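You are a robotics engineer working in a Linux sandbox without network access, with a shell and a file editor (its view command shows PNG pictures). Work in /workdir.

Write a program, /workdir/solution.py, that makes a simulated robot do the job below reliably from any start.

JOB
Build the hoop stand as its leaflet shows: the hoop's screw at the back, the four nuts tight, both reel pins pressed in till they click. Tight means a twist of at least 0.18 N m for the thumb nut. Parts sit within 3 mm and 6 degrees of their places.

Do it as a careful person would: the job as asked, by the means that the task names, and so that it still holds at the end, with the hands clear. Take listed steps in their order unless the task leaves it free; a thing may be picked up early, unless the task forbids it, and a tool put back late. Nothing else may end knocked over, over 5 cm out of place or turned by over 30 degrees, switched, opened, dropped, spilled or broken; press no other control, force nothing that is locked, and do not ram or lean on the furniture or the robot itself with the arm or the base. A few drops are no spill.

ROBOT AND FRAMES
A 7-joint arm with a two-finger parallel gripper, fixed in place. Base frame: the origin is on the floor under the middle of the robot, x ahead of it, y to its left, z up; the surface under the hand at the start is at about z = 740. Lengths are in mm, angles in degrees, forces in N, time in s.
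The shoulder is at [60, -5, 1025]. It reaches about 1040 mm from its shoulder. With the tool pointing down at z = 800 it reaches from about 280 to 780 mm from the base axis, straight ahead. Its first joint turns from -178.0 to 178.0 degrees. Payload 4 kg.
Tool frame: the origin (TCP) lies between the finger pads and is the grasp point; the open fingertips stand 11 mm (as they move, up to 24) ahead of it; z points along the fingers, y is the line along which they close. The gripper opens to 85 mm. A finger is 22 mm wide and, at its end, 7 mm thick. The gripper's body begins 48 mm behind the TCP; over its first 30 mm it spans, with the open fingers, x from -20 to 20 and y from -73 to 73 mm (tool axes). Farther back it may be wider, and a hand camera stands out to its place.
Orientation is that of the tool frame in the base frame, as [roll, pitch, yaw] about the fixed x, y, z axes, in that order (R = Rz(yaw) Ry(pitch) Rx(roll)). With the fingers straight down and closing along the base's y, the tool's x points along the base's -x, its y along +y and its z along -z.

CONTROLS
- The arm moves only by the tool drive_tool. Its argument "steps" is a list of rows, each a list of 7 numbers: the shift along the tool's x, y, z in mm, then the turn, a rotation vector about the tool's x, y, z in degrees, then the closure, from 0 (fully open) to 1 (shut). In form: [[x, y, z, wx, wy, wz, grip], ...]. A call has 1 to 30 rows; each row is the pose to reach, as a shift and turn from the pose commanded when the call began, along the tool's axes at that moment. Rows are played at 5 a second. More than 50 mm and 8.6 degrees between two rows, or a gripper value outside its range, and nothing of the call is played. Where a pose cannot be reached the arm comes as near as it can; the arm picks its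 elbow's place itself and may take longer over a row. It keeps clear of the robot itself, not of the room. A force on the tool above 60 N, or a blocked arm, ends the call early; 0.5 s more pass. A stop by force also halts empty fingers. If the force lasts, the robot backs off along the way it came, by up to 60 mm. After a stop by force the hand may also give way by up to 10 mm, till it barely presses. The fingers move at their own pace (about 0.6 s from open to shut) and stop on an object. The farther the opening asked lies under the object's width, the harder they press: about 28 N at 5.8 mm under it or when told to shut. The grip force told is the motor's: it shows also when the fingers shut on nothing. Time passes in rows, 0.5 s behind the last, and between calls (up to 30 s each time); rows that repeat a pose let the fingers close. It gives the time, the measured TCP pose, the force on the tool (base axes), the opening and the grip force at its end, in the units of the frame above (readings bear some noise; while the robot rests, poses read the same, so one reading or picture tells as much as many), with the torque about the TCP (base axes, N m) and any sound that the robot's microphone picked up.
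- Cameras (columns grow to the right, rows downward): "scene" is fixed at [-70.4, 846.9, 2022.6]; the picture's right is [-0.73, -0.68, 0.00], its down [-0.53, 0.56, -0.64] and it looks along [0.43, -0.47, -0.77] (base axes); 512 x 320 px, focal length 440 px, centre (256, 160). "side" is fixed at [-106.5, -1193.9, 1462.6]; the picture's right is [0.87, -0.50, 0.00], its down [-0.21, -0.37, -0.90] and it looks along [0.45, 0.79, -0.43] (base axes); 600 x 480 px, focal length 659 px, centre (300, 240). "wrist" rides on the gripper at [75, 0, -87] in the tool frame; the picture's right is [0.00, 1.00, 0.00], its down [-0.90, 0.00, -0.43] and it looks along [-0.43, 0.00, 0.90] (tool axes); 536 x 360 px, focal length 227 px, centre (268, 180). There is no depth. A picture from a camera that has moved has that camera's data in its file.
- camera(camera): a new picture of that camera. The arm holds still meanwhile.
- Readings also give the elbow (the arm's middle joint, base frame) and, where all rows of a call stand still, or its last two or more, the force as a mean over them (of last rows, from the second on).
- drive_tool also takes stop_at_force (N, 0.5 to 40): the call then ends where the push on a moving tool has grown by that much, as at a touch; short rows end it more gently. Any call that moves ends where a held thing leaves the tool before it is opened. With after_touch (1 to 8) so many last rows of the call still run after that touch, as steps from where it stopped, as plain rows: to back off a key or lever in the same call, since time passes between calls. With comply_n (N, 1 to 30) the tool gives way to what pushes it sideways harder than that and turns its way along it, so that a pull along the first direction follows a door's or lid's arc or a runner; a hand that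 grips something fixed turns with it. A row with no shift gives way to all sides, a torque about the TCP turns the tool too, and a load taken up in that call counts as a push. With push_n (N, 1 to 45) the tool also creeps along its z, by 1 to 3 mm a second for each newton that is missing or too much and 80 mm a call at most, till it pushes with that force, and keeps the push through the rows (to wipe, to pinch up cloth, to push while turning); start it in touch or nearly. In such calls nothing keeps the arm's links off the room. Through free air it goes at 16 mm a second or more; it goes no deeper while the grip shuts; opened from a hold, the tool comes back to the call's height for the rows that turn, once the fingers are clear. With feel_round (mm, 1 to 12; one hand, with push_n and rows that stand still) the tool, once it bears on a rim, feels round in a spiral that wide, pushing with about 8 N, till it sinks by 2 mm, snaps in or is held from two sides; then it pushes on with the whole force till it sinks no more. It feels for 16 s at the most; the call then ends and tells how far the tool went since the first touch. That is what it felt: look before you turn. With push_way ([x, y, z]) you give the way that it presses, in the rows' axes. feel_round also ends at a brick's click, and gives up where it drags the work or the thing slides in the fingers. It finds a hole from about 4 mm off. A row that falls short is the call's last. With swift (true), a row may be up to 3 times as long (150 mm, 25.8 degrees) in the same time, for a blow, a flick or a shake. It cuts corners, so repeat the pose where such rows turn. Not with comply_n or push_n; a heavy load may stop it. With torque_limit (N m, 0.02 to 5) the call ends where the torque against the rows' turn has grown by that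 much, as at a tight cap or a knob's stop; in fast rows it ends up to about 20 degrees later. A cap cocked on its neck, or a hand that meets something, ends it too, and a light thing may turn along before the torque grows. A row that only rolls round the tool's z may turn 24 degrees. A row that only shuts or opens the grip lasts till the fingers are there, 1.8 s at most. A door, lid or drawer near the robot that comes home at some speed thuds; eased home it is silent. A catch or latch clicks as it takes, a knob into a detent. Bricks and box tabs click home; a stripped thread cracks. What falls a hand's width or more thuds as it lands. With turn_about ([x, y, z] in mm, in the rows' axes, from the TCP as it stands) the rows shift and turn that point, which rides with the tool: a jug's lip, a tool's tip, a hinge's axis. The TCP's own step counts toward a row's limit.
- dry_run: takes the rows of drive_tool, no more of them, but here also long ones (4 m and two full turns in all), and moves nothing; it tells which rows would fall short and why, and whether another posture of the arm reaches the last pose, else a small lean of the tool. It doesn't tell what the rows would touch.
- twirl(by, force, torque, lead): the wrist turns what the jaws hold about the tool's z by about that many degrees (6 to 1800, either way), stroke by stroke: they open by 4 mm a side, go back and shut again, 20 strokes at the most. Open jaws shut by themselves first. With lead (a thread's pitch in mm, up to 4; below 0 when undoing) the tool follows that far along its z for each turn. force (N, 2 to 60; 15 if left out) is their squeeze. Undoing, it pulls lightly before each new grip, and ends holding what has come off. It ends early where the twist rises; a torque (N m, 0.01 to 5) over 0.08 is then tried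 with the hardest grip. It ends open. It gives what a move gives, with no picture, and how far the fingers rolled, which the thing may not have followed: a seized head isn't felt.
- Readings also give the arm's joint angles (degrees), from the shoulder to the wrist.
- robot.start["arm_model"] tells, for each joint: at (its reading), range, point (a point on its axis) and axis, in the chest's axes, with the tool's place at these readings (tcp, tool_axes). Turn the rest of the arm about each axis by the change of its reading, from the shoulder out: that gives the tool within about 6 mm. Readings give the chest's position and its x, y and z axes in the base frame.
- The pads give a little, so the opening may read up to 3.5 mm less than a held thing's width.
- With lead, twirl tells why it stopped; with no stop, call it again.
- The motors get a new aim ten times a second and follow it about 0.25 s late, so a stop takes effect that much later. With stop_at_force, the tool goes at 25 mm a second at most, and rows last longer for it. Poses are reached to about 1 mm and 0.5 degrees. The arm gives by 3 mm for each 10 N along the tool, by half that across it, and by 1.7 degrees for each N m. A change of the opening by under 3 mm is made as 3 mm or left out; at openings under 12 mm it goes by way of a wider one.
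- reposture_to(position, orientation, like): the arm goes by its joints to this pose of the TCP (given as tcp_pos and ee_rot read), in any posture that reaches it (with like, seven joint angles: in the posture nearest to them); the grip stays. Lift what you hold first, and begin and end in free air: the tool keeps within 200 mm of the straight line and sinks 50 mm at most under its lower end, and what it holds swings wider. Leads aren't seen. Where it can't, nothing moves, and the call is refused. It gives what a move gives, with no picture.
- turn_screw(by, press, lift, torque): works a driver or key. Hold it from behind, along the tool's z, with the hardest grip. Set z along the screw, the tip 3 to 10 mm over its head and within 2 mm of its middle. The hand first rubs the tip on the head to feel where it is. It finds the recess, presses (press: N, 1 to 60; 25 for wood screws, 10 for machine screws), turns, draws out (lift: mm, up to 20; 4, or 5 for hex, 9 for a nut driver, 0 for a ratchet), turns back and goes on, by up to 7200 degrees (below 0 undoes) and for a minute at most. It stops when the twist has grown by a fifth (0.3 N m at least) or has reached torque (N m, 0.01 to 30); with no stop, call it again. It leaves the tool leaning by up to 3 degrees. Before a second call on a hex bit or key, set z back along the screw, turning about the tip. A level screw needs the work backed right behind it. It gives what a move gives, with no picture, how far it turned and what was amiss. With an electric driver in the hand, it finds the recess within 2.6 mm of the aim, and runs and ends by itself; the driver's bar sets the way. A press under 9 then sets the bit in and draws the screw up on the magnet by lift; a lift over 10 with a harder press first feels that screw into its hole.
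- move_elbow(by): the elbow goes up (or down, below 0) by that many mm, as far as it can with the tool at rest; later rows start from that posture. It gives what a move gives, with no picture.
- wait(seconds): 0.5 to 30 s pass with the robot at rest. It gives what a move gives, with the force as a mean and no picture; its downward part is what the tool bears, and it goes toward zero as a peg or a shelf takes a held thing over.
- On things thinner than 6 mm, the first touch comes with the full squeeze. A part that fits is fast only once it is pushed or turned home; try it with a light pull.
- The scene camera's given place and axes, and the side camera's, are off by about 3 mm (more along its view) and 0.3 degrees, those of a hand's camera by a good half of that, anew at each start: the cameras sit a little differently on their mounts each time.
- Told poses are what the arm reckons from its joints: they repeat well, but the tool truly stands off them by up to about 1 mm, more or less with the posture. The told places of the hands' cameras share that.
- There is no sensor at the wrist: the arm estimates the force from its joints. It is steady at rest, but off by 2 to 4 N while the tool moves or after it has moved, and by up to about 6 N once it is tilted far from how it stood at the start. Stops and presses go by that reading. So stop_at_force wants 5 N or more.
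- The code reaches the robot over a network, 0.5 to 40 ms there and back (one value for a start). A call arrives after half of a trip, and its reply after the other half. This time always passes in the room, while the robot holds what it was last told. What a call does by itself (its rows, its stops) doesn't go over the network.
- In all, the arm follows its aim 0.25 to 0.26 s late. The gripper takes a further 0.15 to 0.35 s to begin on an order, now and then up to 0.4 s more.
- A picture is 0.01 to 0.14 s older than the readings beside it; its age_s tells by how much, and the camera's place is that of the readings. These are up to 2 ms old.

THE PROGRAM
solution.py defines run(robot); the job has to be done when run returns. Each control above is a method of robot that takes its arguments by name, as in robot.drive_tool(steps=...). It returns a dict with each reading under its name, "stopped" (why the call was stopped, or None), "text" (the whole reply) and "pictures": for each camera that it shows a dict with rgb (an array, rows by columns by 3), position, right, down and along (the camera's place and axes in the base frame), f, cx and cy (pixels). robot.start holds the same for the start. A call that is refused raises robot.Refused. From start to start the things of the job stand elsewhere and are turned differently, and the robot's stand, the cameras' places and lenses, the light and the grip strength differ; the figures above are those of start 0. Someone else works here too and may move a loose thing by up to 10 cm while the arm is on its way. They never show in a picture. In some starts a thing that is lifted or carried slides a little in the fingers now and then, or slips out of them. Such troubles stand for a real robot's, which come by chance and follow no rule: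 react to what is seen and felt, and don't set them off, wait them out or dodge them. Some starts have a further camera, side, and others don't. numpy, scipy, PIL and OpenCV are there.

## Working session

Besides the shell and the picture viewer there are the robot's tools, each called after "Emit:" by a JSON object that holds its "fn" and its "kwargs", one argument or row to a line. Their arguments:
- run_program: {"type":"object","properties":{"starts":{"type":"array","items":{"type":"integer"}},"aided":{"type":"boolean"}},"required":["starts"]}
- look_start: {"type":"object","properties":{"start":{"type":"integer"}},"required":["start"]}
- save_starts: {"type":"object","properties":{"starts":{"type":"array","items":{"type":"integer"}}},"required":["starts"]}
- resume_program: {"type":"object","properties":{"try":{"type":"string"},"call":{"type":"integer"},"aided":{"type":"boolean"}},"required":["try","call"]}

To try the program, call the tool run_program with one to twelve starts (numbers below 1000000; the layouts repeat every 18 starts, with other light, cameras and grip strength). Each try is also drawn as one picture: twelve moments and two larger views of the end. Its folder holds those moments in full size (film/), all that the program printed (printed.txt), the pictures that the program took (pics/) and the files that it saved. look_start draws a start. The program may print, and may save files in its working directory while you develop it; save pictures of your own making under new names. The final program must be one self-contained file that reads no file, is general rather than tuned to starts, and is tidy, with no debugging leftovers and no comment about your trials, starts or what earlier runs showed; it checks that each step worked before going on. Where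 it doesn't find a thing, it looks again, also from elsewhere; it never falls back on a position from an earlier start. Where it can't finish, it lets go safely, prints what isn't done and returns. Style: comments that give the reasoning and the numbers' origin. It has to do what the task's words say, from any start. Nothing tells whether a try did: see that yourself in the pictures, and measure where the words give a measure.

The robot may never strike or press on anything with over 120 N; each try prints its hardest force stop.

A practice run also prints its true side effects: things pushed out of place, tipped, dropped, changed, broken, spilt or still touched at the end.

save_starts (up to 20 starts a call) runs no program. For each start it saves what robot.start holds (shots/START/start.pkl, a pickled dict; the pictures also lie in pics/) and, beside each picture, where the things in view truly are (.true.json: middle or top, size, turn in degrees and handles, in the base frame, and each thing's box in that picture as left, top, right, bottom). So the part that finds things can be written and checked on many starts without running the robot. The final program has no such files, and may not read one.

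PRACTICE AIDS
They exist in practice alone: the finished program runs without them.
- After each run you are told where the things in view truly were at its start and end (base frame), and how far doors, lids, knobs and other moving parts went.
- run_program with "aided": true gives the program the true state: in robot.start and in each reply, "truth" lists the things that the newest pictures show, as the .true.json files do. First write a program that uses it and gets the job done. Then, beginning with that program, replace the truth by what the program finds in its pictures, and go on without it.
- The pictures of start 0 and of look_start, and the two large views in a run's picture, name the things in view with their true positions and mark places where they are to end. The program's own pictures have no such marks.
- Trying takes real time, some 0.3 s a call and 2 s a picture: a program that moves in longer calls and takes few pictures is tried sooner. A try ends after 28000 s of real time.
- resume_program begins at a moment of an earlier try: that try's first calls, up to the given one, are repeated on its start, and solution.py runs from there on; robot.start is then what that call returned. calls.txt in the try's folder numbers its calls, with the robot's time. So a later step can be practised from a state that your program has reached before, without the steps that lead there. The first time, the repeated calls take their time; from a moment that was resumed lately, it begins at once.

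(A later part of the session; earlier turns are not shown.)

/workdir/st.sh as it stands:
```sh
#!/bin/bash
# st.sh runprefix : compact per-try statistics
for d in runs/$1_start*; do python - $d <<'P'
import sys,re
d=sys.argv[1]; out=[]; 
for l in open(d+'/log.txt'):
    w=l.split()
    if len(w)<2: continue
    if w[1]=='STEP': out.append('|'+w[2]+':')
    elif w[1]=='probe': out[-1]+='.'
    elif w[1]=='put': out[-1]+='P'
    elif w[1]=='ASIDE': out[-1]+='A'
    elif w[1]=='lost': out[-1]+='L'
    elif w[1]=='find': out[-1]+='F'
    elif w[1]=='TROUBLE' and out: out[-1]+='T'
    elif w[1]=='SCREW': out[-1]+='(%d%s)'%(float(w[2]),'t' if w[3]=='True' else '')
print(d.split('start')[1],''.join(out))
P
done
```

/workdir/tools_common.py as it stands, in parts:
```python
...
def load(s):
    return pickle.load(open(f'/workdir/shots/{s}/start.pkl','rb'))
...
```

```bash
cd /workdir; ./st.sh 024; for s in 213 214; do echo == $s; head -40 runs/024_start$s/log.txt | cut -c1-220; done
```

```text
213 
214 
215 |0:........|1:.|2:.|3:P...|4:.|5:.|6:.|7:.(1800)|8:...(2218t)|9:.(2120t)|10:.(2193t)(360t)(12t)(1t)(1t)(2t)(2t)(1t)(11t)|11:APPTP.|12:P....|13:.|14:.|15:.
216 |0:......|1:..|2:...|3:......|4:.|5:.|6:.|7:P.(1800)|8:.(2160)T(289t)|9:.(2116t)|10:.(2188t)(352t)(233t)(31t)(439t)(17t)(702t)(11t)(1106t)(22t)(593t)(2t)(17t)(269t)(1t)(241t)(1t)
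217 |0:.|1:..|2:...|3:...|4:.|5:.|6:..|7:.(1800)|8:TL.(2216t)|9:..(2132t)|10:.(2150)T(1t)(332t)(223t)(11t)(11t)(11t)(224t)(17t)(17t)(11t)(404t)(399t)(17t)(68t)(450t)(2t)(403t)
218 |0:........|1:....|2:....................|3:...|4:L.|5:.|6:.|7:.(1800)|8:...(2214t)|9:..(2117t)|10:.(2218t)(373t)(56t)(2t)(18t)(1t)(29t)(2t)(2t)|11:PTAP....|12:LTTTTTTTFT
219 |0:.|1:.|2:.|3:P..|4:.|5:.|6:.|7:.(1800)|8:.(2160)T(319t)|9:....(2193t)|10:.(2162t)(342t)(134t)(371t)(11t)(18t)(280t)(2t)(101t)(22t)(290t)(213t)(77t)(437t)(402t)(67t)(56t)
220 |0:...|1:....|2:.........................|3:................................|4:.|5:.|6:.|7:.TTTTTTTT
== 213
1       . 1 drive 1  [476.0, -47.6, 1037.3] [-180.0, -0.1, 180.0] F [0.0, 0.0, 0.0] w 85.30 j3,7 -87.00 -129.00   
2       . 2 drive 2  [475.4, -47.7, 1090.4] [-179.9, 0.0, 180.0] F [0.3, 0.9, -0.1] w 85.30 j3,7 -85.10 -131.70   
2 travel [208.87 350.96 1081.30] top 1090.40
5       . 3 move_ 0 {'by': 200} [476.1, -47.6, 1089.7] [-180.0, 0.0, 180.0] F [2.0, 1.6, -0.8] w 85.30 j3,7 -136.10 -157.80   
9       . 4 drive 20  [373.4, 241.9, 1085.3] [-174.5, -2.3, -31.9] F [1.1, 0.5, -0.4] w 85.30 j3,7 -148.40 -60.50   
12       . 5 drive 13  [208.7, 350.6, 1081.8] [-180.0, -10.0, 67.1] F [1.0, 0.7, 0.9] w 85.30 j3,7 -152.60 6.50   
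13 travel [383.35 202.20 1081.30] top 1081.50
14       . 8 move_ 0 {'by': 200} [209.4, 350.5, 1081.6] [-179.9, -10.0, 66.9] F [1.1, 0.7, 1.2] w 85.30 j3,7 -152.50 6.60   
16       . 9 drive 6  [384.0, 202.2, 1081.1] [-179.7, -9.8, 32.2] F [1.5, 0.7, 0.5] w 85.30 j3,7 -128.50 10.40   
17 travel [437.78 -52.84 1081.30] top 1081.30
18       . 12 move_ 0 {'by': 200} [383.6, 202.7, 1080.9] [-179.9, -9.9, 32.3] F [0.8, 1.3, -0.3] w 85.30 j3,7 -128.60 10.00   
20       . 13 drive 7  [436.3, -53.6, 1081.3] [-179.7, -10.1, -8.0] F [0.2, 1.4, -1.6] w 85.30 j3,7 -111.60 13.70   
21 travel [339.25 -259.87 1081.30] top 1081.40
22       . 16 move_ 0 {'by': 200} [437.1, -53.0, 1081.4] [-179.8, -10.1, -7.9] F [0.2, 1.3, -0.7] w 85.30 j3,7 -111.60 13.70   
24       . 17 drive 6  [338.3, -259.3, 1081.3] [-179.8, -9.9, -43.1] F [1.4, 1.8, -0.7] w 85.30 j3,7 -101.40 17.90   
25 travel [580.06 -405.55 1092.60] top 1092.60
26       . 20 move_ 0 {'by': 200} [338.6, -259.1, 1081.4] [-179.9, -9.9, -43.0] F [2.0, 1.7, -1.4] w 85.30 j3,7 -114.30 12.50   
28       . 21 drive 8  [439.9, -326.8, 1086.1] [179.6, -14.6, -40.8] F [0.8, 2.7, -0.5] w 85.30 j3,7 -85.70 41.40   
28       . 22 move_ 0 {'by': 200} [439.6, -326.6, 1086.4] [179.7, -14.7, -40.9] F [0.9, 2.9, -0.4] w 85.30 j3,7 -88.50 39.80   
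29       . 23 drive 5  [442.9, -327.3, 1087.5] [179.6, -15.1, -40.8] F [-0.5, 1.3, -0.6] w 85.30 j3,7 -88.50 39.60   
29 TROUBLE the arm did not get to its pose
30       . 24 drive 1  [442.8, -327.3, 1087.5] [179.6, -15.2, -40.9] F [-0.5, 1.4, -0.6] w 85.30 j3,7 -88.50 39.60   
31       . 25 drive 1  [443.0, -327.2, 1090.0] [179.6, -15.1, -40.9] F [0.1, 2.5, -0.5] w 85.30 j3,7 -88.40 39.40   
31 travel [208.87 350.96 1081.30] top 1090.00
32       . 26 move_ 0 {'by': 200} [443.0, -327.2, 1090.0] [179.6, -15.2, -40.8] F [0.1, 2.6, -0.6] w 85.30 j3,7 -88.40 39.40   
36       . 27 drive 20  [355.0, 279.4, 1084.3] [179.8, -11.1, 43.3] F [1.8, 1.0, -0.6] w 85.30 j3,7 -74.50 46.00   
36 TROUBLE drive_tool was refused: row 1 steps farther than a row can; nothing moved
37       . 28 drive 1  [355.4, 279.2, 1084.5] [179.9, -11.1, 43.3] F [1.8, 0.9, -0.5] w 85.30 j3,7 -74.70 46.00   
37       . 29 drive 1  [355.1, 279.0, 1089.9] [179.9, -11.1, 43.3] F [0.7, -0.1, -1.1] w 85.30 j3,7 -74.40 45.60   
37 travel [208.87 350.96 1081.30] top 1089.90
38       . 30 move_ 0 {'by': 200} [355.1, 279.1, 1089.8] [179.9, -11.1, 43.3] F [0.7, -0.1, -1.2] w 85.30 j3,7 -74.40 45.60   
39       . 31 drive 5  [354.3, 280.2, 1089.8] [179.9, -11.1, 43.7] F [1.1, 0.3, -1.2] w 85.30 j3,7 -74.50 45.80   
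40       . 32 move_ 0 {'by': 200} [354.3, 280.1, 1089.9] [180.0, -11.1, 43.7] F [1.1, 0.3, -1.1] w 85.30 j3,7 -74.50 45.80   
40       . 33 drive 5  [353.8, 281.1, 1090.0] [179.9, -11.1, 43.7] F [1.2, 0.3, -1.0] w 85.30 j3,7 -74.50 45.70   
40 TROUBLE the arm did not get to its pose
41       . 34 drive 1  [353.8, 281.1, 1090.0] [180.0, -11.1, 43.7] F [1.2, 0.3, -1.0] w 85.30 j3,7 -74.50 45.70   
42       . 35 drive 1  [353.8, 281.1, 1090.0] [180.0, -11.1, 43.7] F [1.2, 0.4, -0.9] w 85.30 j3,7 -74.50 45.70   
42 travel [208.87 350.96 1081.30] top 1090.00
43       . 36 move_ 0 {'by': 200} [353.8, 281.1, 1090.0] [180.0, -11.1, 43.7] F [1.2, 0.3, -1.0] w 85.30 j3,7 -74.50 45.70   
44       . 37 drive 5  [352.2, 281.1, 1089.8] [180.0, -11.1, 43.7] F [1.7, 0.9, -1.5] w 85.30 j3,7 -74.30 45.60   
== 214
1       . 1 drive 1  [488.3, -20.0, 1017.3] [-180.0, 0.0, -179.9] F [0.0, -0.1, -0.1] w 85.20 j3,7 -90.50 -133.30   
2       . 2 drive 2  [488.2, -20.6, 1090.4] [-179.8, 0.1, -179.9] F [-0.1, -1.1, -1.0] w 85.20 j3,7 -87.80 -136.90   
2 travel [272.17 316.85 1081.30] top 1090.40
5       . 3 move_ 0 {'by': 200} [488.2, -20.1, 1090.3] [180.0, 0.1, -179.9] F [-0.5, -0.2, -0.2] w 85.20 j3,7 -146.80 -164.60   
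9       . 4 drive 20  [384.7, 229.7, 1083.9] [-174.5, -3.2, -27.8] F [-0.8, -1.2, -1.0] w 85.20 j3,7 -149.10 -54.10   
12       . 5 drive 11  [271.6, 317.0, 1082.2] [-179.9, -10.1, 56.4] F [1.0, -1.9, -0.8] w 85.20 j3,7 -155.20 6.50   
13 travel [415.48 137.87 1081.30] top 1082.00
14       . 8 move_ 0 {'by': 200} [271.9, 316.8, 1082.0] [-179.8, -10.1, 56.2] F [1.3, -2.3, -1.4] w 85.20 j3,7 -155.20 6.50   
16       . 9 drive 6  [415.6, 138.1, 1081.1] [-179.7, -9.9, 21.3] F [-0.6, -0.6, -1.7] w 85.20 j3,7 -130.70 9.70   
17 travel [420.87 -122.86 1081.30] top 1081.30
18       . 12 move_ 0 {'by': 200} [415.7, 137.8, 1081.1] [-179.8, -9.9, 21.4] F [0.1, -0.6, -1.9] w 85.20 j3,7 -130.60 9.70   
20       . 13 drive 7  [420.1, -122.7, 1081.4] [-179.8, -10.0, -18.9] F [0.2, -2.0, 0.2] w 85.20 j3,7 -112.80 12.90   
21 travel [285.08 -307.61 1081.30] top 1081.50
22       . 16 move_ 0 {'by': 200} [420.3, -122.2, 1081.5] [-179.9, -10.1, -18.8] F [0.3, -2.0, 0.3] w 85.20 j3,7 -112.80 12.80   
23       . 17 drive 6  [283.8, -308.1, 1081.8] [-179.9, -10.1, -54.1] F [-0.4, -1.3, -0.6] w 85.20 j3,7 -98.60 19.30   
24 travel [494.13 -496.07 1092.60] top 1092.60
26       . 20 move_ 0 {'by': 200} [284.3, -307.7, 1081.6] [179.8, -10.1, -54.0] F [-0.6, -0.6, -1.6] w 85.20 j3,7 -108.60 13.80   
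27       . 21 drive 8  [313.6, -336.7, 1084.1] [179.8, -11.6, -53.2] F [-1.1, -1.3, -0.5] w 85.20 j3,7 -90.00 33.90   
28       . 22 move_ 0 {'by': 200} [313.4, -336.4, 1084.1] [179.9, -11.6, -53.2] F [-1.2, -1.3, -0.3] w 85.20 j3,7 -90.10 33.80   
28       . 23 drive 7  [314.3, -337.5, 1084.3] [179.9, -11.6, -53.2] F [-0.5, -0.7, -1.2] w 85.20 j3,7 -89.60 34.40   
28 TROUBLE the arm did not get to its pose
29       . 24 drive 1  [314.4, -337.5, 1084.3] [179.9, -11.6, -53.2] F [-0.5, -0.7, -1.1] w 85.20 j3,7 -89.60 34.40   
30       . 25 drive 1  [314.7, -337.2, 1090.6] [179.9, -11.6, -53.2] F [0.6, -1.5, -2.4] w 85.20 j3,7 -89.40 34.00   
30 travel [272.17 316.85 1081.30] top 1090.60
30       . 26 move_ 0 {'by': 200} [314.7, -337.3, 1090.3] [179.9, -11.5, -53.2] F [0.6, -1.4, -2.3] w 85.20 j3,7 -89.40 34.00   
35       . 27 drive 20  [376.5, 223.8, 1080.1] [179.3, -10.2, 35.0] F [0.0, -2.3, -0.3] w 85.20 j3,7 -81.60 35.80   
35 TROUBLE drive_tool was refused: row 1 steps farther than a row can; nothing moved
35       . 28 drive 1  [376.8, 223.5, 1080.2] [179.4, -10.2, 35.0] F [0.0, -2.3, -0.3] w 85.20 j3,7 -81.70 35.80   
36       . 29 drive 1  [376.9, 224.0, 1089.3] [179.4, -10.2, 35.0] F [-1.5, -1.7, -1.6] w 85.20 j3,7 -79.70 36.90   
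36 travel [272.17 316.85 1081.30] top 1089.30
37       . 30 move_ 0 {'by': 200} [377.0, 224.0, 1089.2] [179.4, -10.2, 35.0] F [-1.3, -1.7, -1.6] w 85.20 j3,7 -79.80 36.90   
40       . 31 drive 4  [270.9, 316.3, 1081.4] [179.8, -10.1, 56.4] F [0.5, -0.2, -1.7] w 85.20 j3,7 -48.30 70.50   
41 travel [415.48 137.87 1081.30] top 1081.70
42       . 34 move_ 0 {'by': 200} [271.9, 316.6, 1081.7] [-179.9, -10.0, 56.3] F [0.0, -0.4, -1.8] w 85.20 j3,7 -48.70 70.50   
44       . 35 drive 6  [415.9, 137.3, 1081.3] [-179.8, -10.3, 21.1] F [1.1, -1.1, -1.0] w 85.20 j3,7 -64.70 54.80   
44 travel [420.87 -122.86 1081.30] top 1081.30
47       . 38 move_ 0 {'by': 200} [416.2, 137.7, 1081.2] [-179.8, -10.2, 21.2] F [-0.7, -2.4, -1.7] w 85.20 j3,7 -117.60 11.90   
49       . 39 drive 7  [420.6, -123.3, 1082.4] [179.8, -9.8, -18.7] F [0.7, -1.5, -1.1] w 85.20 j3,7 -101.70 17.90   
50 travel [285.08 -307.61 1081.30] top 1082.40
52       . 42 move_ 0 {'by': 200} [420.6, -122.8, 1082.4] [179.8, -9.8, -18.7] F [-0.1, -1.6, -1.5] w 85.20 j3,7 -120.40 10.90   
```

View /workdir/runs/024_start215/film.png

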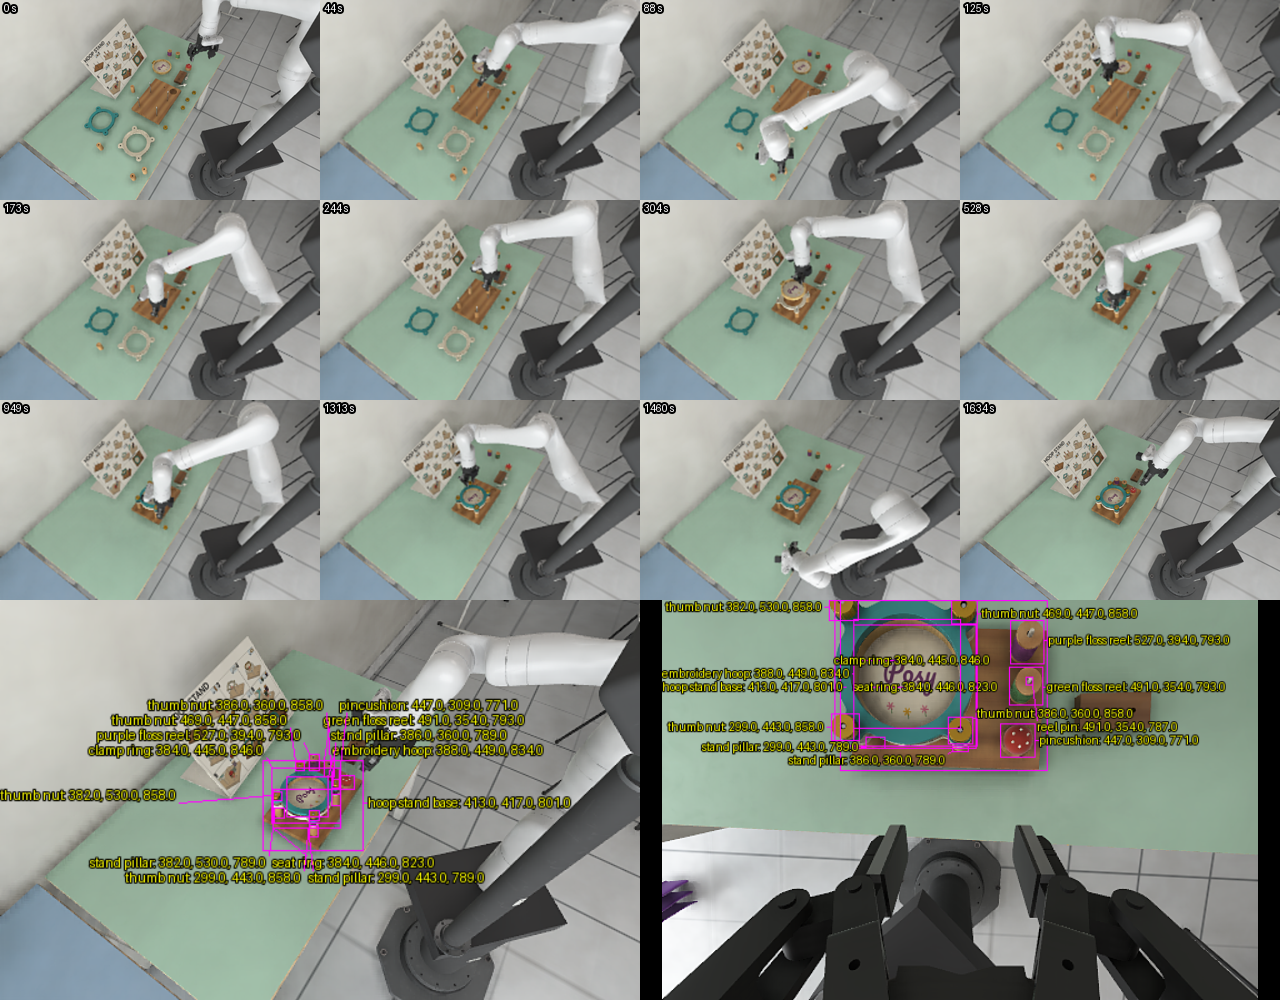

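```bash
cd /workdir; python - <<'E'
import pickle,glob
for s in list(range(18))+list(range(100,140)):
    try: d=pickle.load(open(f'shots/{s}/start.pkl','rb'))
    except Exception as e: continue
    if s<18 or s%18 in (15,16): print(s,s%18,d['tcp_pos'],d['joint angles'],d['elbow'])
print(d['arm_model']['range'])
E
grep -n "twirl\|SCREW" runs/024_start215/log.txt | cut -c1-260 | head -40
```

```text
0 0 [425.2, 175.6, 1067.6] [-4.7, 17.4, -41.1, 86.4, 11.5, 80.4, 143.0] [181.1, -17.0, 1428.0]
1 1 [454.9, 103.0, 1077.0] [-6.2, 15.5, -27.6, 84.6, 7.2, 81.7, 158.3] [168.1, -18.2, 1431.2]
2 2 [459.7, -2.0, 1026.3] [-44.8, 26.5, -65.9, 92.7, 24.7, 77.0, 155.4] [182.9, -134.9, 1404.1]
3 3 [325.4, -312.6, 1083.7] [-48.6, 13.5, 1.5, 84.0, -0.3, 82.5, -129.8] [120.9, -77.0, 1433.9]
4 4 [482.7, -250.0, 1003.5] [-13.5, 27.8, 27.8, 80.3, -13.1, 75.1, -138.1] [252.2, -52.0, 1395.1]
5 5 [451.8, -84.3, 1038.5] [15.1, 14.7, 35.6, 93.3, -8.8, 74.9, -158.2] [167.9, 22.0, 1430.9]
6 6 [370.9, -357.7, 1029.0] [-38.6, 23.6, 16.1, 80.3, -6.4, 77.0, -125.1] [190.2, -111.0, 1410.1]
7 7 [435.2, -247.7, 1052.6] [-16.0, 20.2, 25.7, 82.0, -8.8, 79.8, -138.1] [200.0, -45.8, 1419.2]
8 8 [492.4, -228.0, 1009.5] [-3.7, 29.2, 39.7, 80.1, -18.6, 77.3, -136.3] [268.0, -20.1, 1390.1]
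9 9 [481.0, 147.8, 1013.8] [-7.7, 25.8, -41.0, 86.2, 17.3, 74.6, 145.0] [237.1, -31.1, 1405.8]
10 10 [370.1, -273.3, 1087.7] [-32.3, 13.8, 12.2, 83.0, -2.8, 83.6, -135.5] [142.8, -59.1, 1433.0]
11 11 [297.4, 406.6, 983.0] [59.3, 25.0, -0.4, 86.2, 0.2, 68.8, 120.3] [154.9, 150.0, 1405.8]
12 12 [352.7, 344.0, 1039.5] [50.4, 20.1, 1.4, 83.0, -0.5, 76.8, 130.9] [155.9, 108.0, 1419.9]
13 13 [447.8, 140.0, 989.7] [-14.7, 24.4, -49.0, 95.6, 19.6, 68.8, 141.0] [222.1, -50.0, 1409.8]
14 14 [129.2, 415.4, 993.7] [80.1, 18.1, -0.4, 94.6, 0.2, 67.2, 99.5] [88.0, 128.0, 1424.9]
15 15 [537.6, -78.1, 1004.0] [15.5, 28.8, 40.3, 82.0, -18.7, 76.0, -154.2] [261.2, 49.1, 1391.1]
16 16 [374.8, 266.6, 1007.3] [30.5, 17.0, -12.7, 94.1, 3.9, 69.3, 135.9] [168.0, 57.0, 1427.8]
17 17 [209.5, 409.4, 1086.1] [69.8, 17.0, 0.1, 78.8, -0.1, 84.2, 110.3] [106.8, 113.1, 1426.9]
105 15 [388.7, 317.8, 1034.7] [41.9, 21.2, -2.8, 82.3, 1.0, 76.5, 135.2] [176.1, 97.1, 1417.0]
106 16 [471.8, -269.5, 1029.6] [-14.9, 27.4, 30.3, 76.6, -13.6, 79.7, -135.2] [247.9, -56.9, 1396.9]
123 15 [519.1, 161.1, 986.3] [-8.1, 34.4, -47.0, 81.4, 25.3, 75.0, 139.7] [291.0, -40.1, 1374.0]
124 16 [433.6, -153.1, 1076.2] [8.2, 14.3, 40.3, 87.3, -9.3, 81.8, -147.5] [167.9, 8.9, 1432.1]
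[[-175.0, 175.0], [-126.0, 126.0], [-175.0, 175.0], [2.0, 145.0], [-175.0, 175.0], [-117.0, 117.0], [-175.0, 175.0]]
395:429       . 293 twirl 0 {'by': 900, 'lead': 1, 'torque': 0.26} [469.5, 446.6, 881.6] [179.4, -0.1, -135.3] F [2.1, -1.1, -0.7] w 37.60 j3,7 31.90 -166.60   900.00
396:501       . 294 twirl 0 {'by': 900.0, 'lead': 1, 'torque': 0.26} [469.5, 447.2, 879.1] [180.0, 0.4, -135.3] F [2.1, 0.1, -0.4] w 37.60 j3,7 32.10 -166.90   900.00
399:503 SCREW 1800.00 False 
450:606       . 332 twirl 0 {'by': 900, 'lead': 1, 'torque': 0.26} [299.5, 444.4, 881.4] [-179.5, -0.3, -120.1] F [2.0, -0.3, -0.3] w 37.60 j3,7 34.40 -162.20   900.00
451:665       . 333 twirl 0 {'by': 900, 'lead': 1, 'torque': 0.26} [299.2, 443.4, 879.6] [179.8, -0.5, -139.8] F [1.7, 0.1, 0.5] w 37.60 j3,7 44.40 -175.00   740.00
452:729       . 334 twirl 0 {'by': 900, 'lead': 1, 'torque': 0.26} [298.5, 443.3, 877.5] [179.6, 0.3, 42.1] F [2.1, 1.2, 0.1] w 37.60 j3,7 -7.70 -24.40 the twist at the wrist rose to the torque asked for  578.00
455:731 SCREW 2218.00 True the twist at the wrist rose to the torque asked for
501:829       . 370 twirl 0 {'by': 900, 'lead': 1, 'torque': 0.26} [382.4, 530.7, 880.7] [179.4, -0.5, -119.9] F [1.4, 0.3, 0.3] w 37.60 j3,7 27.80 -165.20   900.00
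502:900       . 371 twirl 0 {'by': 900, 'lead': 1, 'torque': 0.26} [381.7, 530.4, 877.2] [179.9, 0.1, -120.0] F [2.0, 0.8, 0.4] w 37.20 j3,7 28.00 -165.40   900.00
503:941       . 372 twirl 0 {'by': 900, 'lead': 1, 'torque': 0.26} [382.4, 530.3, 876.4] [179.6, 0.3, -89.1] F [2.1, 0.8, -1.1] w 37.20 j3,7 20.80 -137.40 the twist at the wrist rose to the torque asked for  320.00
506:943 SCREW 2120.00 True the twist at the wrist rose to the torque asked for
544:1037       . 401 twirl 0 {'by': 900, 'lead': 1, 'torque': 0.26} [385.7, 360.7, 881.0] [179.7, 0.4, -135.3] F [1.4, -0.7, -0.5] w 38.00 j3,7 36.90 -160.70   900.00
545:1096       . 402 twirl 0 {'by': 900, 'lead': 1, 'torque': 0.26} [385.2, 360.6, 880.3] [-179.5, 0.3, -155.5] F [2.0, 0.9, 0.1] w 37.60 j3,7 47.40 -175.80   740.00
546:1170       . 403 twirl 0 {'by': 900, 'lead': 1, 'torque': 0.26} [386.0, 359.8, 878.9] [-179.8, -1.1, -4.5] F [1.4, 1.1, 0.3] w 37.60 j3,7 5.20 -50.20 the twist at the wrist rose to the torque asked for  553.00
549:1172 SCREW 2193.00 True the twist at the wrist rose to the torque asked for
561:1220       . 414 twirl 0 {'by': 900, 'lead': 1, 'torque': 0.26} [468.1, 446.8, 876.9] [179.7, -0.2, 32.3] F [2.0, 0.5, -1.0] w 37.60 j3,7 -4.80 -18.00 the twist at the wrist rose to the torque asked for  360.00
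564:1222 SCREW 360.00 True the twist at the wrist rose to the torque asked for
576:1243       . 425 twirl 0 {'by': 900, 'lead': 1, 'torque': 0.26} [298.8, 442.8, 876.1] [-179.9, 0.2, 45.4] F [1.4, -0.3, -0.5] w 38.40 j3,7 -8.90 -21.20 the twist at the wrist rose to the torque asked for  12.00
579:1245 SCREW 12.00 True the twist at the wrist rose to the torque asked for
591:1266       . 436 twirl 0 {'by': 900, 'lead': 1, 'torque': 0.26} [381.4, 529.7, 876.5] [180.0, -0.1, 48.8] F [2.3, 0.2, -1.0] w 37.20 j3,7 -8.60 -14.00 the twist at the wrist rose to the torque asked for  1.00
594:1268 SCREW 1.00 True the twist at the wrist rose to the torque asked for
612:1292       . 453 twirl 0 {'by': 900, 'lead': 1, 'torque': 0.26} [386.0, 360.5, 877.8] [180.0, -0.2, 29.2] F [1.8, 0.1, 0.0] w 38.00 j3,7 -4.60 -21.40 the twist at the wrist rose to the torque asked for  1.00
615:1294 SCREW 1.00 True the twist at the wrist rose to the torque asked for
625:1314       . 462 twirl 0 {'by': 900, 'lead': 1, 'torque': 0.26} [468.2, 446.7, 876.2] [-179.9, 0.2, 30.6] F [1.5, 1.6, -0.4] w 37.20 j3,7 -4.30 -18.80 the twist at the wrist rose to the torque asked for  2.00
628:1316 SCREW 2.00 True the twist at the wrist rose to the torque asked for
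646:1341       . 479 twirl 0 {'by': 900, 'lead': 1, 'torque': 0.26} [298.9, 442.9, 878.4] [-179.8, -0.3, 42.4] F [1.8, 0.7, 0.5] w 37.60 j3,7 -7.80 -23.70 the twist at the wrist rose to the torque asked for  2.00
649:1343 SCREW 2.00 True the twist at the wrist rose to the torque asked for
660:1363       . 489 twirl 0 {'by': 900, 'lead': 1, 'torque': 0.26} [381.5, 529.7, 876.5] [-179.8, 0.1, 48.6] F [1.5, -0.3, -1.2] w 37.60 j3,7 -8.40 -13.90 the twist at the wrist rose to the torque asked for  1.00
663:1365 SCREW 1.00 True the twist at the wrist rose to the torque asked for
677:1387       . 502 twirl 0 {'by': 900, 'lead': 1, 'torque': 0.26} [386.0, 360.1, 877.8] [-179.8, 0.3, 34.3] F [1.2, 0.2, -1.7] w 37.60 j3,7 -5.90 -16.60 the twist at the wrist rose to the torque asked for  11.00
680:1389 SCREW 11.00 True the twist at the wrist rose to the torque asked for
```

```bash
cd /workdir; grep -n "twirl\|SCREW" runs/024_start216/log.txt | sed -e "s/{'by'://; s/'lead': 1, 'torque': 0.26}//" | cut -c1-230 | tail -60; grep -v "^[0-9]*    " runs/024_start216/calls.txt | head -3; grep twirl runs/024_start216/calls.txt | tail -3
```

```text
432:464       . 325 twirl 0  900,  [557.2, -18.0, 881.0] [179.9, 0.2, 179.8] F [-0.1, 1.8, 1.3] w 37.60 j3,7 46.70 -150.30   900.00
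433:524       . 326 twirl 0  900.0,  [557.0, -17.9, 879.3] [179.7, 0.3, 149.8] F [-0.1, 1.0, 0.4] w 37.60 j3,7 54.20 -175.70   750.00
434:548       . 327 twirl 0  150.0,  [557.5, -18.3, 878.8] [-180.0, 0.5, 179.8] F [-1.7, -0.4, -0.2] w 37.60 j3,7 46.90 -150.00   150.00
437:550 SCREW 1800.00 False 
484:653       . 364 twirl 0  900,  [440.4, 104.9, 880.3] [179.4, -0.1, -165.2] F [-1.2, 1.4, 2.2] w 38.00 j3,7 52.70 -148.10   900.00
485:713       . 365 twirl 0  900,  [439.7, 104.8, 878.0] [179.4, -0.4, 154.9] F [-0.6, 2.5, 1.8] w 37.60 j3,7 70.20 -175.10   760.00
486:768       . 366 twirl 0  900,  [439.5, 104.6, 876.3] [179.2, 0.2, 170.5] F [-1.7, 0.7, 0.9] w 37.60 j3,7 63.70 -163.70 it turns too hard, or the strokes slip, at about 0.20 N m  500.00
489:770 SCREW 2160.00 False it turns too hard, or the strokes slip, at about 0.20 N m
503:826       . 378 twirl 0  900,  [438.8, 105.6, 878.8] [180.0, 0.2, -100.1] F [-1.7, 0.2, 1.1] w 38.00 j3,7 41.60 -90.70 the twist at the wrist rose to the torque asked for  289.00
506:828 SCREW 289.00 True the twist at the wrist rose to the torque asked for
556:931       . 417 twirl 0  900,  [559.4, 102.6, 881.2] [179.7, 0.5, -165.7] F [-2.2, 1.9, 3.7] w 37.60 j3,7 44.30 -150.90   900.00
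557:990       . 418 twirl 0  900,  [559.2, 103.3, 879.2] [-179.9, 0.5, 173.9] F [0.5, 0.8, 0.7] w 37.60 j3,7 48.60 -169.30   740.00
558:1044       . 419 twirl 0  900,  [559.3, 103.3, 877.0] [-179.1, 0.3, -98.3] F [0.2, 1.8, 0.7] w 37.60 j3,7 25.90 -94.40 the twist at the wrist rose to the torque asked for  476.00
561:1046 SCREW 2116.00 True the twist at the wrist rose to the torque asked for
605:1142       . 453 twirl 0  900,  [436.1, -14.7, 880.1] [179.6, 0.2, 179.8] F [-0.9, 1.2, -0.9] w 37.60 j3,7 60.50 -140.60   900.00
606:1202       . 454 twirl 0  900,  [435.8, -14.4, 878.2] [179.2, -0.1, 130.3] F [-0.9, 0.3, -0.6] w 37.60 j3,7 79.30 -175.30   770.00
607:1256       . 455 twirl 0  900,  [436.2, -14.9, 876.2] [179.5, 0.0, 152.6] F [-0.9, 0.5, -0.5] w 37.60 j3,7 72.20 -158.30 the twist at the wrist rose to the torque asked for  518.00
610:1258 SCREW 2188.00 True the twist at the wrist rose to the torque asked for
623:1304       . 467 twirl 0  900,  [555.4, -17.6, 877.2] [180.0, 0.3, -130.5] F [-1.7, 0.1, -0.6] w 37.60 j3,7 40.20 -104.00 the twist at the wrist rose to the torque asked for  352.00
626:1306 SCREW 352.00 True the twist at the wrist rose to the torque asked for
637:1347       . 477 twirl 0  900,  [438.9, 106.5, 876.5] [-179.8, 0.0, -40.4] F [-0.7, -0.2, 1.4] w 37.60 j3,7 22.60 -42.50 the twist at the wrist rose to the torque asked for  233.00
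640:1349 SCREW 233.00 True the twist at the wrist rose to the torque asked for
657:1376       . 493 twirl 0  900,  [560.0, 103.4, 876.6] [179.9, -0.1, 36.9] F [-1.7, 0.7, 1.9] w 37.60 j3,7 2.70 27.00 the twist at the wrist rose to the torque asked for  31.00
660:1378 SCREW 31.00 True the twist at the wrist rose to the torque asked for
671:1446       . 503 twirl 0  900,  [432.3, -9.5, 876.1] [179.9, -0.1, -98.8] F [-1.2, 2.0, -1.2] w 37.60 j3,7 68.30 -54.30 the twist at the wrist rose to the torque asked for  439.00
674:1448 SCREW 439.00 True the twist at the wrist rose to the torque asked for
685:1472       . 513 twirl 0  900,  [552.1, -16.4, 876.6] [-179.9, 0.1, -26.8] F [-2.3, -0.3, 0.8] w 37.60 j3,7 22.90 -10.90 the twist at the wrist rose to the torque asked for  17.00
688:1474 SCREW 17.00 True the twist at the wrist rose to the torque asked for
698:1547       . 522 twirl 0  900,  [441.5, 112.4, 876.3] [179.8, 0.2, -99.6] F [-0.2, 2.0, 0.3] w 37.60 j3,7 33.00 -95.90   700.00
699:1559       . 523 twirl 0  900,  [441.6, 112.3, 876.2] [-179.9, 0.0, -105.0] F [-3.6, 0.8, 1.3] w 37.60 j3,7 34.50 -100.90 the twist at the wrist rose to the torque asked for  2.00
702:1561 SCREW 702.00 True the twist at the wrist rose to the torque asked for
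713:1584       . 533 twirl 0  900,  [561.1, 103.9, 876.6] [-179.9, 0.2, 4.0] F [-2.3, 0.6, -0.2] w 37.60 j3,7 -2.90 -9.10 the twist at the wrist rose to the torque asked for  11.00
716:1586 SCREW 11.00 True the twist at the wrist rose to the torque asked for
726:1659       . 542 twirl 0  900,  [433.4, -7.5, 876.1] [-179.7, -0.2, -67.1] F [-3.8, 0.5, 0.5] w 37.60 j3,7 36.30 -44.90   406.00
727:1736       . 543 twirl 0  900,  [431.4, -5.8, 875.7] [-179.8, -0.5, -42.4] F [0.3, 2.0, 1.1] w 37.60 j3,7 19.40 -30.60   491.00
728:1774       . 544 twirl 0  900,  [430.9, -5.8, 875.9] [-179.8, -0.3, -77.6] F [-1.8, 1.3, 0.0] w 37.60 j3,7 33.50 -57.60 the twist at the wrist rose to the torque asked for  209.00
731:1776 SCREW 1106.00 True the twist at the wrist rose to the torque asked for
749:1804       . 561 twirl 0  900,  [550.6, -15.6, 876.5] [179.8, -0.2, -30.8] F [0.2, 0.9, 1.7] w 37.60 j3,7 23.50 -15.10 the twist at the wrist rose to the torque asked for  22.00
752:1806 SCREW 22.00 True the twist at the wrist rose to the torque asked for
764:1883       . 572 twirl 0  900,  [441.5, 113.4, 879.3] [-179.8, 0.0, -77.2] F [-1.8, -0.1, 0.7] w 38.00 j3,7 47.30 -65.40 the twist at the wrist rose to the torque asked for  593.00
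767:1885 SCREW 593.00 True the twist at the wrist rose to the torque asked for
779:1908       . 583 twirl 0  900,  [561.7, 104.3, 876.4] [180.0, 0.3, 3.3] F [-0.5, 2.0, 2.1] w 37.60 j3,7 21.00 4.10 the twist at the wrist rose to the torque asked for  2.00
782:1910 SCREW 2.00 True the twist at the wrist rose to the torque asked for
795:1932       . 595 twirl 0  900,  [431.2, -5.4, 876.3] [179.8, -0.1, -17.9] F [-1.6, 0.7, 2.3] w 38.70 j3,7 28.60 -1.20 the twist at the wrist rose to the torque asked for  17.00
798:1933 SCREW 17.00 True the twist at the wrist rose to the torque asked for
817:1980       . 613 twirl 0  900,  [550.3, -16.4, 878.7] [-179.6, 0.4, -91.6] F [-0.7, 1.7, 1.5] w 38.00 j3,7 39.10 -65.80 the twist at the wrist rose to the torque asked for  269.00
820:1982 SCREW 269.00 True the twist at the wrist rose to the torque asked for
836:2008       . 628 twirl 0  900,  [442.1, 114.7, 876.1] [180.0, 0.3, 12.6] F [-1.6, 2.2, 1.4] w 37.60 j3,7 -8.20 -8.60 the twist at the wrist rose to the torque asked for  1.00
839:2010 SCREW 1.00 True the twist at the wrist rose to the torque asked for
854:2061       . 642 twirl 0  900,  [560.9, 103.6, 876.5] [179.8, 0.3, -58.6] F [0.5, 1.4, 1.9] w 37.60 j3,7 15.00 -61.10 the twist at the wrist rose to the torque asked for  241.00
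857:2063 SCREW 241.00 True the twist at the wrist rose to the torque asked for
867:2083       . 651 twirl 0  900,  [431.5, -5.2, 876.4] [179.8, -0.1, -17.7] F [-1.1, 2.0, 1.1] w 38.70 j3,7 8.60 -12.20 the twist at the wrist rose to the torque asked for  1.00
870:2085 SCREW 1.00 True the twist at the wrist rose to the torque asked for
1 1.3 s drive_tool
2 2.2 s drive_tool
3 6.8 s drive_tool
628 2007.7 s twirl
642 2060.8 s twirl
651 2083.4 s twirl
```

```bash
cd /workdir; awk '/STEP 2 /,/STEP 4 /' runs/024_start220/log.txt | grep -v "^[0-9]*       \." | cut -c1-200 | head -120
```

```text
171 STEP 2 pillar call 124
172 travel [681.40 311.75 862.41] top 902.41
177 look 20 [681.60 312.00 862.90]
177   refit pillar 0.71 64 [-0.71 -0.10 0.00] 0.00
177   refit pillar 0.80 72 [0.08 -0.50 0.00] 0.00
177 grip pillar <693.4 318.2 740.0 y0.0 l0.0> [691.25 316.90 798.40] yaw 30.00 tilt 10 w 24 44 slant 10.00
183 travel [563.29 57.38 941.10] top 941.10
188 look 21 [564.00 57.30 941.30]
188   refit base 0.82 198 [-0.92 -0.06 0.00] 0.25
188   refit clamp ring 0.79 270 [0.17 -0.79 0.00] -0.37
188   gauge pillar firm 0.71 34 [-0.37 -0.10 -0.07 0.22 -0.31 0.00] slid 0.88 43 [-1.11 -0.51 -4.03 1.02 -1.73 0.00]
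192   probe 88.72 [0.11 -0.22]
194   probe 88.42 [0.01 -0.12]
197   probe 88.62 [0.81 -1.02]
204   probe 88.62 [0.61 0.78]
212   probe 88.62 [-0.79 -0.32]
219   probe 88.52 [1.71 -1.12]
226   probe 88.72 [-0.69 1.98]
234   probe 88.82 [-0.09 -2.22]
241   probe 88.32 [2.51 0.08]
250 look 22 [562.80 57.50 941.00]
250   refit base 0.70 171 [-3.17 0.46 0.00] 0.67
250   refit clamp ring 0.76 262 [-0.29 0.23 0.00] 0.16
250   gauge pillar firm 0.79 38 [-1.13 -0.31 -0.16 -0.22 0.40 -0.00] slid 0.83 40 [-2.23 -0.90 -3.82 0.16 -0.26 0.00]
252 look 23 [558.40 58.20 941.60]
252   refit base 0.73 174 [-0.05 -0.42 0.00] -0.15
252   refit clamp ring 0.71 248 [0.18 -0.05 0.00] -0.11
252   gauge pillar firm 0.83 40 [-0.96 -0.27 -0.14 -0.19 0.34 -0.00] slid 0.88 42 [-2.03 -0.78 -3.33 0.12 -0.16 0.00]
260   probe 88.37 [0.03 0.13]
263   probe 88.27 [0.03 0.13]
270   probe 88.57 [0.73 -1.77]
278   probe 88.47 [0.73 2.03]
286   probe 88.47 [-2.07 0.43]
294   probe 88.67 [2.03 -0.97]
301   probe 88.17 [-0.67 1.83]
309   probe 88.57 [-0.77 -1.47]
316   probe 88.37 [2.23 0.63]
324   probe 88.47 [-2.37 1.23]
331   probe 88.57 [1.23 -2.57]
339   probe 88.27 [0.63 3.03]
346   probe 88.47 [-1.57 -2.07]
352   probe 66.17 [3.23 -0.47]
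360   probe 59.07 [2.83 -0.17]
370   probe -0.53 [0.93 0.53]
373 look 24 [558.60 58.90 895.00]
373   refit base 0.75 166 [1.78 0.12 0.00] 0.49
373   refit clamp ring 0.76 247 [-0.05 -0.19 0.00] 0.07
373 CONFIRM pillar 0.84 76 [0.07 0.02 0.28 -0.43 -0.55 -0.00]
373 STEP 3 pillar call 375
374 travel [681.84 371.54 862.41] top 922.41
380 look 25 [681.60 372.40 862.50]
380   refit pillar 0.84 76 [0.30 -0.34 0.00] 0.00
380 grip pillar <694.1 378.1 740.0 y0.0 l0.0> [691.91 376.84 798.40] yaw 30.00 tilt 10 w 24 44 slant 10.00
385 travel [444.52 -65.80 942.30] top 942.30
392 look 26 [444.20 -64.90 941.70]
392   refit base 0.82 244 [0.67 0.08 0.00] 0.16
392   gauge pillar firm 0.67 33 [-0.50 -0.10 -0.08 -0.01 0.14 -0.00] slid 0.86 43 [-1.42 -0.76 -4.47 0.78 -1.20 0.00]
393 look 27 [448.40 -66.90 946.90]
393   refit base 0.80 238 [0.03 -0.06 0.00] -0.00
393   gauge pillar firm 0.86 43 [-0.29 -0.06 -0.04 0.07 0.03 -0.00] slid 0.86 43 [-0.33 -0.08 -0.29 0.13 -0.08 0.00]
401   probe 96.50 [1.12 -0.42]
408   probe 96.20 [1.62 0.18]
416   probe 96.30 [1.62 -0.72]
421   probe 95.00 [2.32 0.38]
427   probe 84.50 [0.62 -0.12]
430   probe 84.50 [0.42 0.38]
433   probe 84.50 [0.32 -0.82]
437   probe 79.00 [0.62 0.38]
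444   probe 77.70 [-0.08 0.78]
449   probe 80.40 [1.92 -1.32]
455   probe 79.60 [0.12 1.58]
460   probe 84.70 [-0.38 -0.22]
468   probe 84.10 [2.72 -0.92]
473   probe 84.40 [0.22 1.58]
480   probe 84.30 [-0.28 -0.62]
487   probe 84.30 [2.22 1.38]
493 look 28 [448.50 -66.40 946.70]
493   refit base 0.84 255 [-3.96 -0.09 0.00] -1.73
493   gauge pillar firm 0.76 37 [-0.25 0.06 0.06 -0.18 0.28 -0.00] slid 0.95 41 [-3.61 -1.81 -0.92 -1.85 3.27 -0.01]
495 look 29 [444.00 -65.40 946.50]
495   refit base 0.84 256 [0.06 -0.26 0.00] -0.04
495   gauge pillar firm 0.73 36 [-0.06 0.02 0.07 -0.13 0.20 -0.00] slid 0.93 40 [-3.64 -1.98 -0.66 -2.01 3.53 -0.01]
499   probe 96.51 [-0.49 -0.34]
503   probe 96.51 [-0.99 0.46]
511   probe 96.11 [0.11 -1.64]
513   probe 96.21 [-0.39 0.86]
516   probe 96.61 [-1.89 -0.84]
519   probe 76.21 [0.51 -0.34]
526   probe 76.01 [-0.89 0.36]
534   probe 78.11 [0.71 -1.64]
538   probe 80.31 [1.01 0.76]
546   probe 84.21 [-0.99 0.16]
553   probe 78.11 [2.11 -1.44]
557   probe 76.31 [-0.39 1.26]
565   probe 75.41 [-1.09 -2.64]
568   probe 79.21 [2.11 0.06]
575   probe 18.81 [-3.49 0.96]
578   probe -2.99 [-4.99 1.46]
581 look 30 [437.80 -63.30 896.80]
581   refit base 0.85 225 [-2.10 -0.27 0.00] -1.26
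581 CONFIRM pillar 0.72 65 [-0.82 -0.37 0.48 -0.06 -0.01 -0.00]
581 STEP 4 seat ring call 630
```

```bash
cd /workdir; awk '/STEP 7 /,0' runs/024_start220/log.txt | cut -c1-220 | head -70
```

```text
663 STEP 7 thumb nut call 703
664       . 704 drive 1  [485.1, 59.2, 943.1] [180.0, 0.2, 13.0] F [-1.4, -0.4, 0.1] w 45.10 j3,7 -6.80 2.30   
664 travel [300.65 -99.42 831.56] top 943.10
667       . 705 drive 8  [300.4, -100.4, 851.3] [-179.8, 0.1, -14.7] F [-0.8, -0.7, 0.9] w 45.10 j3,7 3.80 11.00   
667       . 706 drive 1  [301.9, -99.7, 830.8] [179.9, -0.1, -15.0] F [-1.0, -1.8, 2.5] w 45.10 j3,7 3.70 10.40   
668 look 40 [302.00 -99.80 831.20]
668   refit base 1.00 63 [0.35 -0.00 0.00] 0.02
668   refit thumb nut 0.62 36 [-0.05 0.37 0.00] 0.00
668   refit thumb nut 0.52 30 [-0.28 0.55 0.00] 0.00
668   refit thumb nut 0.64 37 [-0.06 0.53 0.00] 0.00
668 grip thumb nut <300.6 -98.9 740.0 y0.0 l0.0> [300.59 -98.89 766.56] yaw -15.00 tilt 0 w 25 45 slant 0.00
669       . 709 drive 1  [300.5, -98.5, 811.3] [179.9, -0.1, -15.0] F [-0.9, -1.3, 2.4] w 45.10 j3,7 3.20 10.90   
672       . 710 drive 12 {'stop_at_force': 7} [300.2, -98.5, 766.9] [-179.9, 0.2, -15.0] F [-0.7, -2.0, 0.7] w 45.10 j3,7 1.20 12.10   
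674       . 711 drive 1  [300.2, -98.5, 767.0] [-179.9, 0.2, -15.0] F [-0.6, -2.0, 0.7] w 24.80 j3,7 1.20 12.10   
674 travel [559.90 -64.81 910.00] top 910.00
675       . 712 drive 4  [299.9, -98.7, 907.6] [-179.9, 0.2, -15.0] F [0.1, -2.1, -1.3] w 24.80 j3,7 4.60 8.60   
677       . 713 drive 7  [560.4, -64.8, 909.6] [179.7, 0.2, -0.5] F [-1.2, -1.7, -1.1] w 24.80 j3,7 0.00 6.70   
678 look 41 [560.10 -65.10 909.50]
678   refit base 0.68 165 [-0.69 -0.45 0.00] -0.12
678   gauge thumb nut firm 0.61 25 [-0.14 0.12 -0.01 -0.02 -0.09 0.00] slid 0.90 38 [-7.19 2.01 -8.28 1.23 4.59 0.00]
679       . 716 drive 1  [563.2, -65.2, 918.7] [179.9, -4.4, -0.5] F [-1.2, -2.4, -2.3] w 24.80 j3,7 -0.50 7.40   
680 look 42 [563.20 -65.30 918.90]
680   refit base 0.48 112 [-0.05 -0.30 0.00] -0.01
680   gauge thumb nut firm 0.88 37 [-0.20 0.03 0.01 0.03 0.11 0.00] slid 0.91 39 [-0.42 0.14 -0.52 -0.02 -0.06 -0.00]
681       . 719 drive 1  [564.2, -66.7, 905.0] [-180.0, -5.1, -0.5] F [-1.5, -0.9, 0.4] w 24.80 j3,7 -0.60 7.70   
682       . 720 drive 1  [563.9, -65.4, 904.4] [-180.0, -5.1, -0.5] F [-1.0, -1.4, -0.1] w 24.80 j3,7 -0.60 7.60   
682       . 721 drive 1  [564.0, -65.4, 904.6] [-180.0, -5.1, -0.5] F [-1.0, -1.5, -0.1] w 24.80 j3,7 -0.60 7.60   
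683       . 722 drive 1  [563.3, -66.4, 904.7] [-179.7, -4.7, -0.5] F [0.3, -0.8, -0.4] w 24.80 j3,7 -0.80 8.00   
684       . 723 drive 1  [564.0, -66.0, 904.8] [179.8, -4.7, -0.6] F [-0.8, -1.6, -1.8] w 24.80 j3,7 -0.50 7.40   
685       . 724 drive 1  [564.2, -65.7, 905.1] [179.9, -4.7, -0.5] F [-0.8, -1.4, -2.2] w 24.80 j3,7 -0.50 7.40   
685       . 725 drive 1  [564.1, -65.7, 905.0] [179.9, -4.7, -0.5] F [-0.9, -1.4, -2.2] w 24.80 j3,7 -0.50 7.40   
686       . 726 drive 1  [563.7, -65.6, 904.9] [-179.7, -5.1, -0.6] F [-0.6, -0.9, -1.7] w 24.80 j3,7 -0.80 7.90   
688       . 727 drive 5 {'stop_at_force': 6.0} [563.2, -65.8, 890.3] [179.9, -4.7, -0.6] F [-1.5, -1.9, 1.8] w 24.80 j3,7 -0.50 7.50 stopped in row 5: the force on the tool changed by as much as was aske  
688   probe -2.44 [-0.55 0.01]
689       . 728 drive 1  [563.1, -65.8, 890.2] [179.9, -4.7, -0.6] F [-1.4, -1.8, 1.1] w 34.80 j3,7 -0.50 7.50  thud 
690       . 729 drive 2  [562.5, -65.7, 965.7] [179.9, -4.8, -0.6] F [-0.4, 0.2, -1.2] w 34.80 j3,7 -0.50 7.40   
691 look 43 [562.60 -66.00 965.10]
691   refit base 0.59 134 [-0.47 0.32 0.00] -0.28
691 CONFIRM thumb nut 0.19 11 [-1.53 -0.28 0.52 -0.00 -0.10 0.00]
692       . 732 drive 1  [562.5, -66.0, 965.0] [179.9, -4.6, -0.6] F [-0.6, 0.2, -0.8] w 44.80 j3,7 -0.50 7.40   
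692 travel [559.01 -65.67 948.56] top 965.00
692       . 733 drive 1  [559.5, -65.7, 949.3] [-179.8, -0.3, -0.1] F [-1.7, -1.6, -0.8] w 44.80 j3,7 -0.40 7.60   
694 look 44 [559.60 -65.20 949.20]
694   refit base 0.48 111 [0.49 -0.31 0.00] 0.29
694   refit thumb nut 0.22 13 [-1.31 1.98 0.00] 0.00
694 found thumb nut [0.36, 0.32, 0.26, 0.45, 0.22, 0.41] <653.5 -70.1 752.5 y-1.9 l90.0>
694 TROUBLE there is no room to grip the thumb nut
694 TROUBLE there is no room to grip the thumb nut
694 TROUBLE there is no room to grip the thumb nut
694 TROUBLE there is no room to grip the thumb nut
694 TROUBLE there is no room to grip the thumb nut
694 TROUBLE there is no room to grip the thumb nut
694 TROUBLE there is no room to grip the thumb nut
694 TROUBLE there is no room to grip the thumb nut
694 travel [458.38 -28.22 1022.60] top 1022.60
695       . 736 drive 4  [458.2, -28.0, 1022.5] [179.7, -20.0, -3.7] F [1.0, -1.0, -1.7] w 44.80 j3,7 -1.40 0.10   
695 END 736
```

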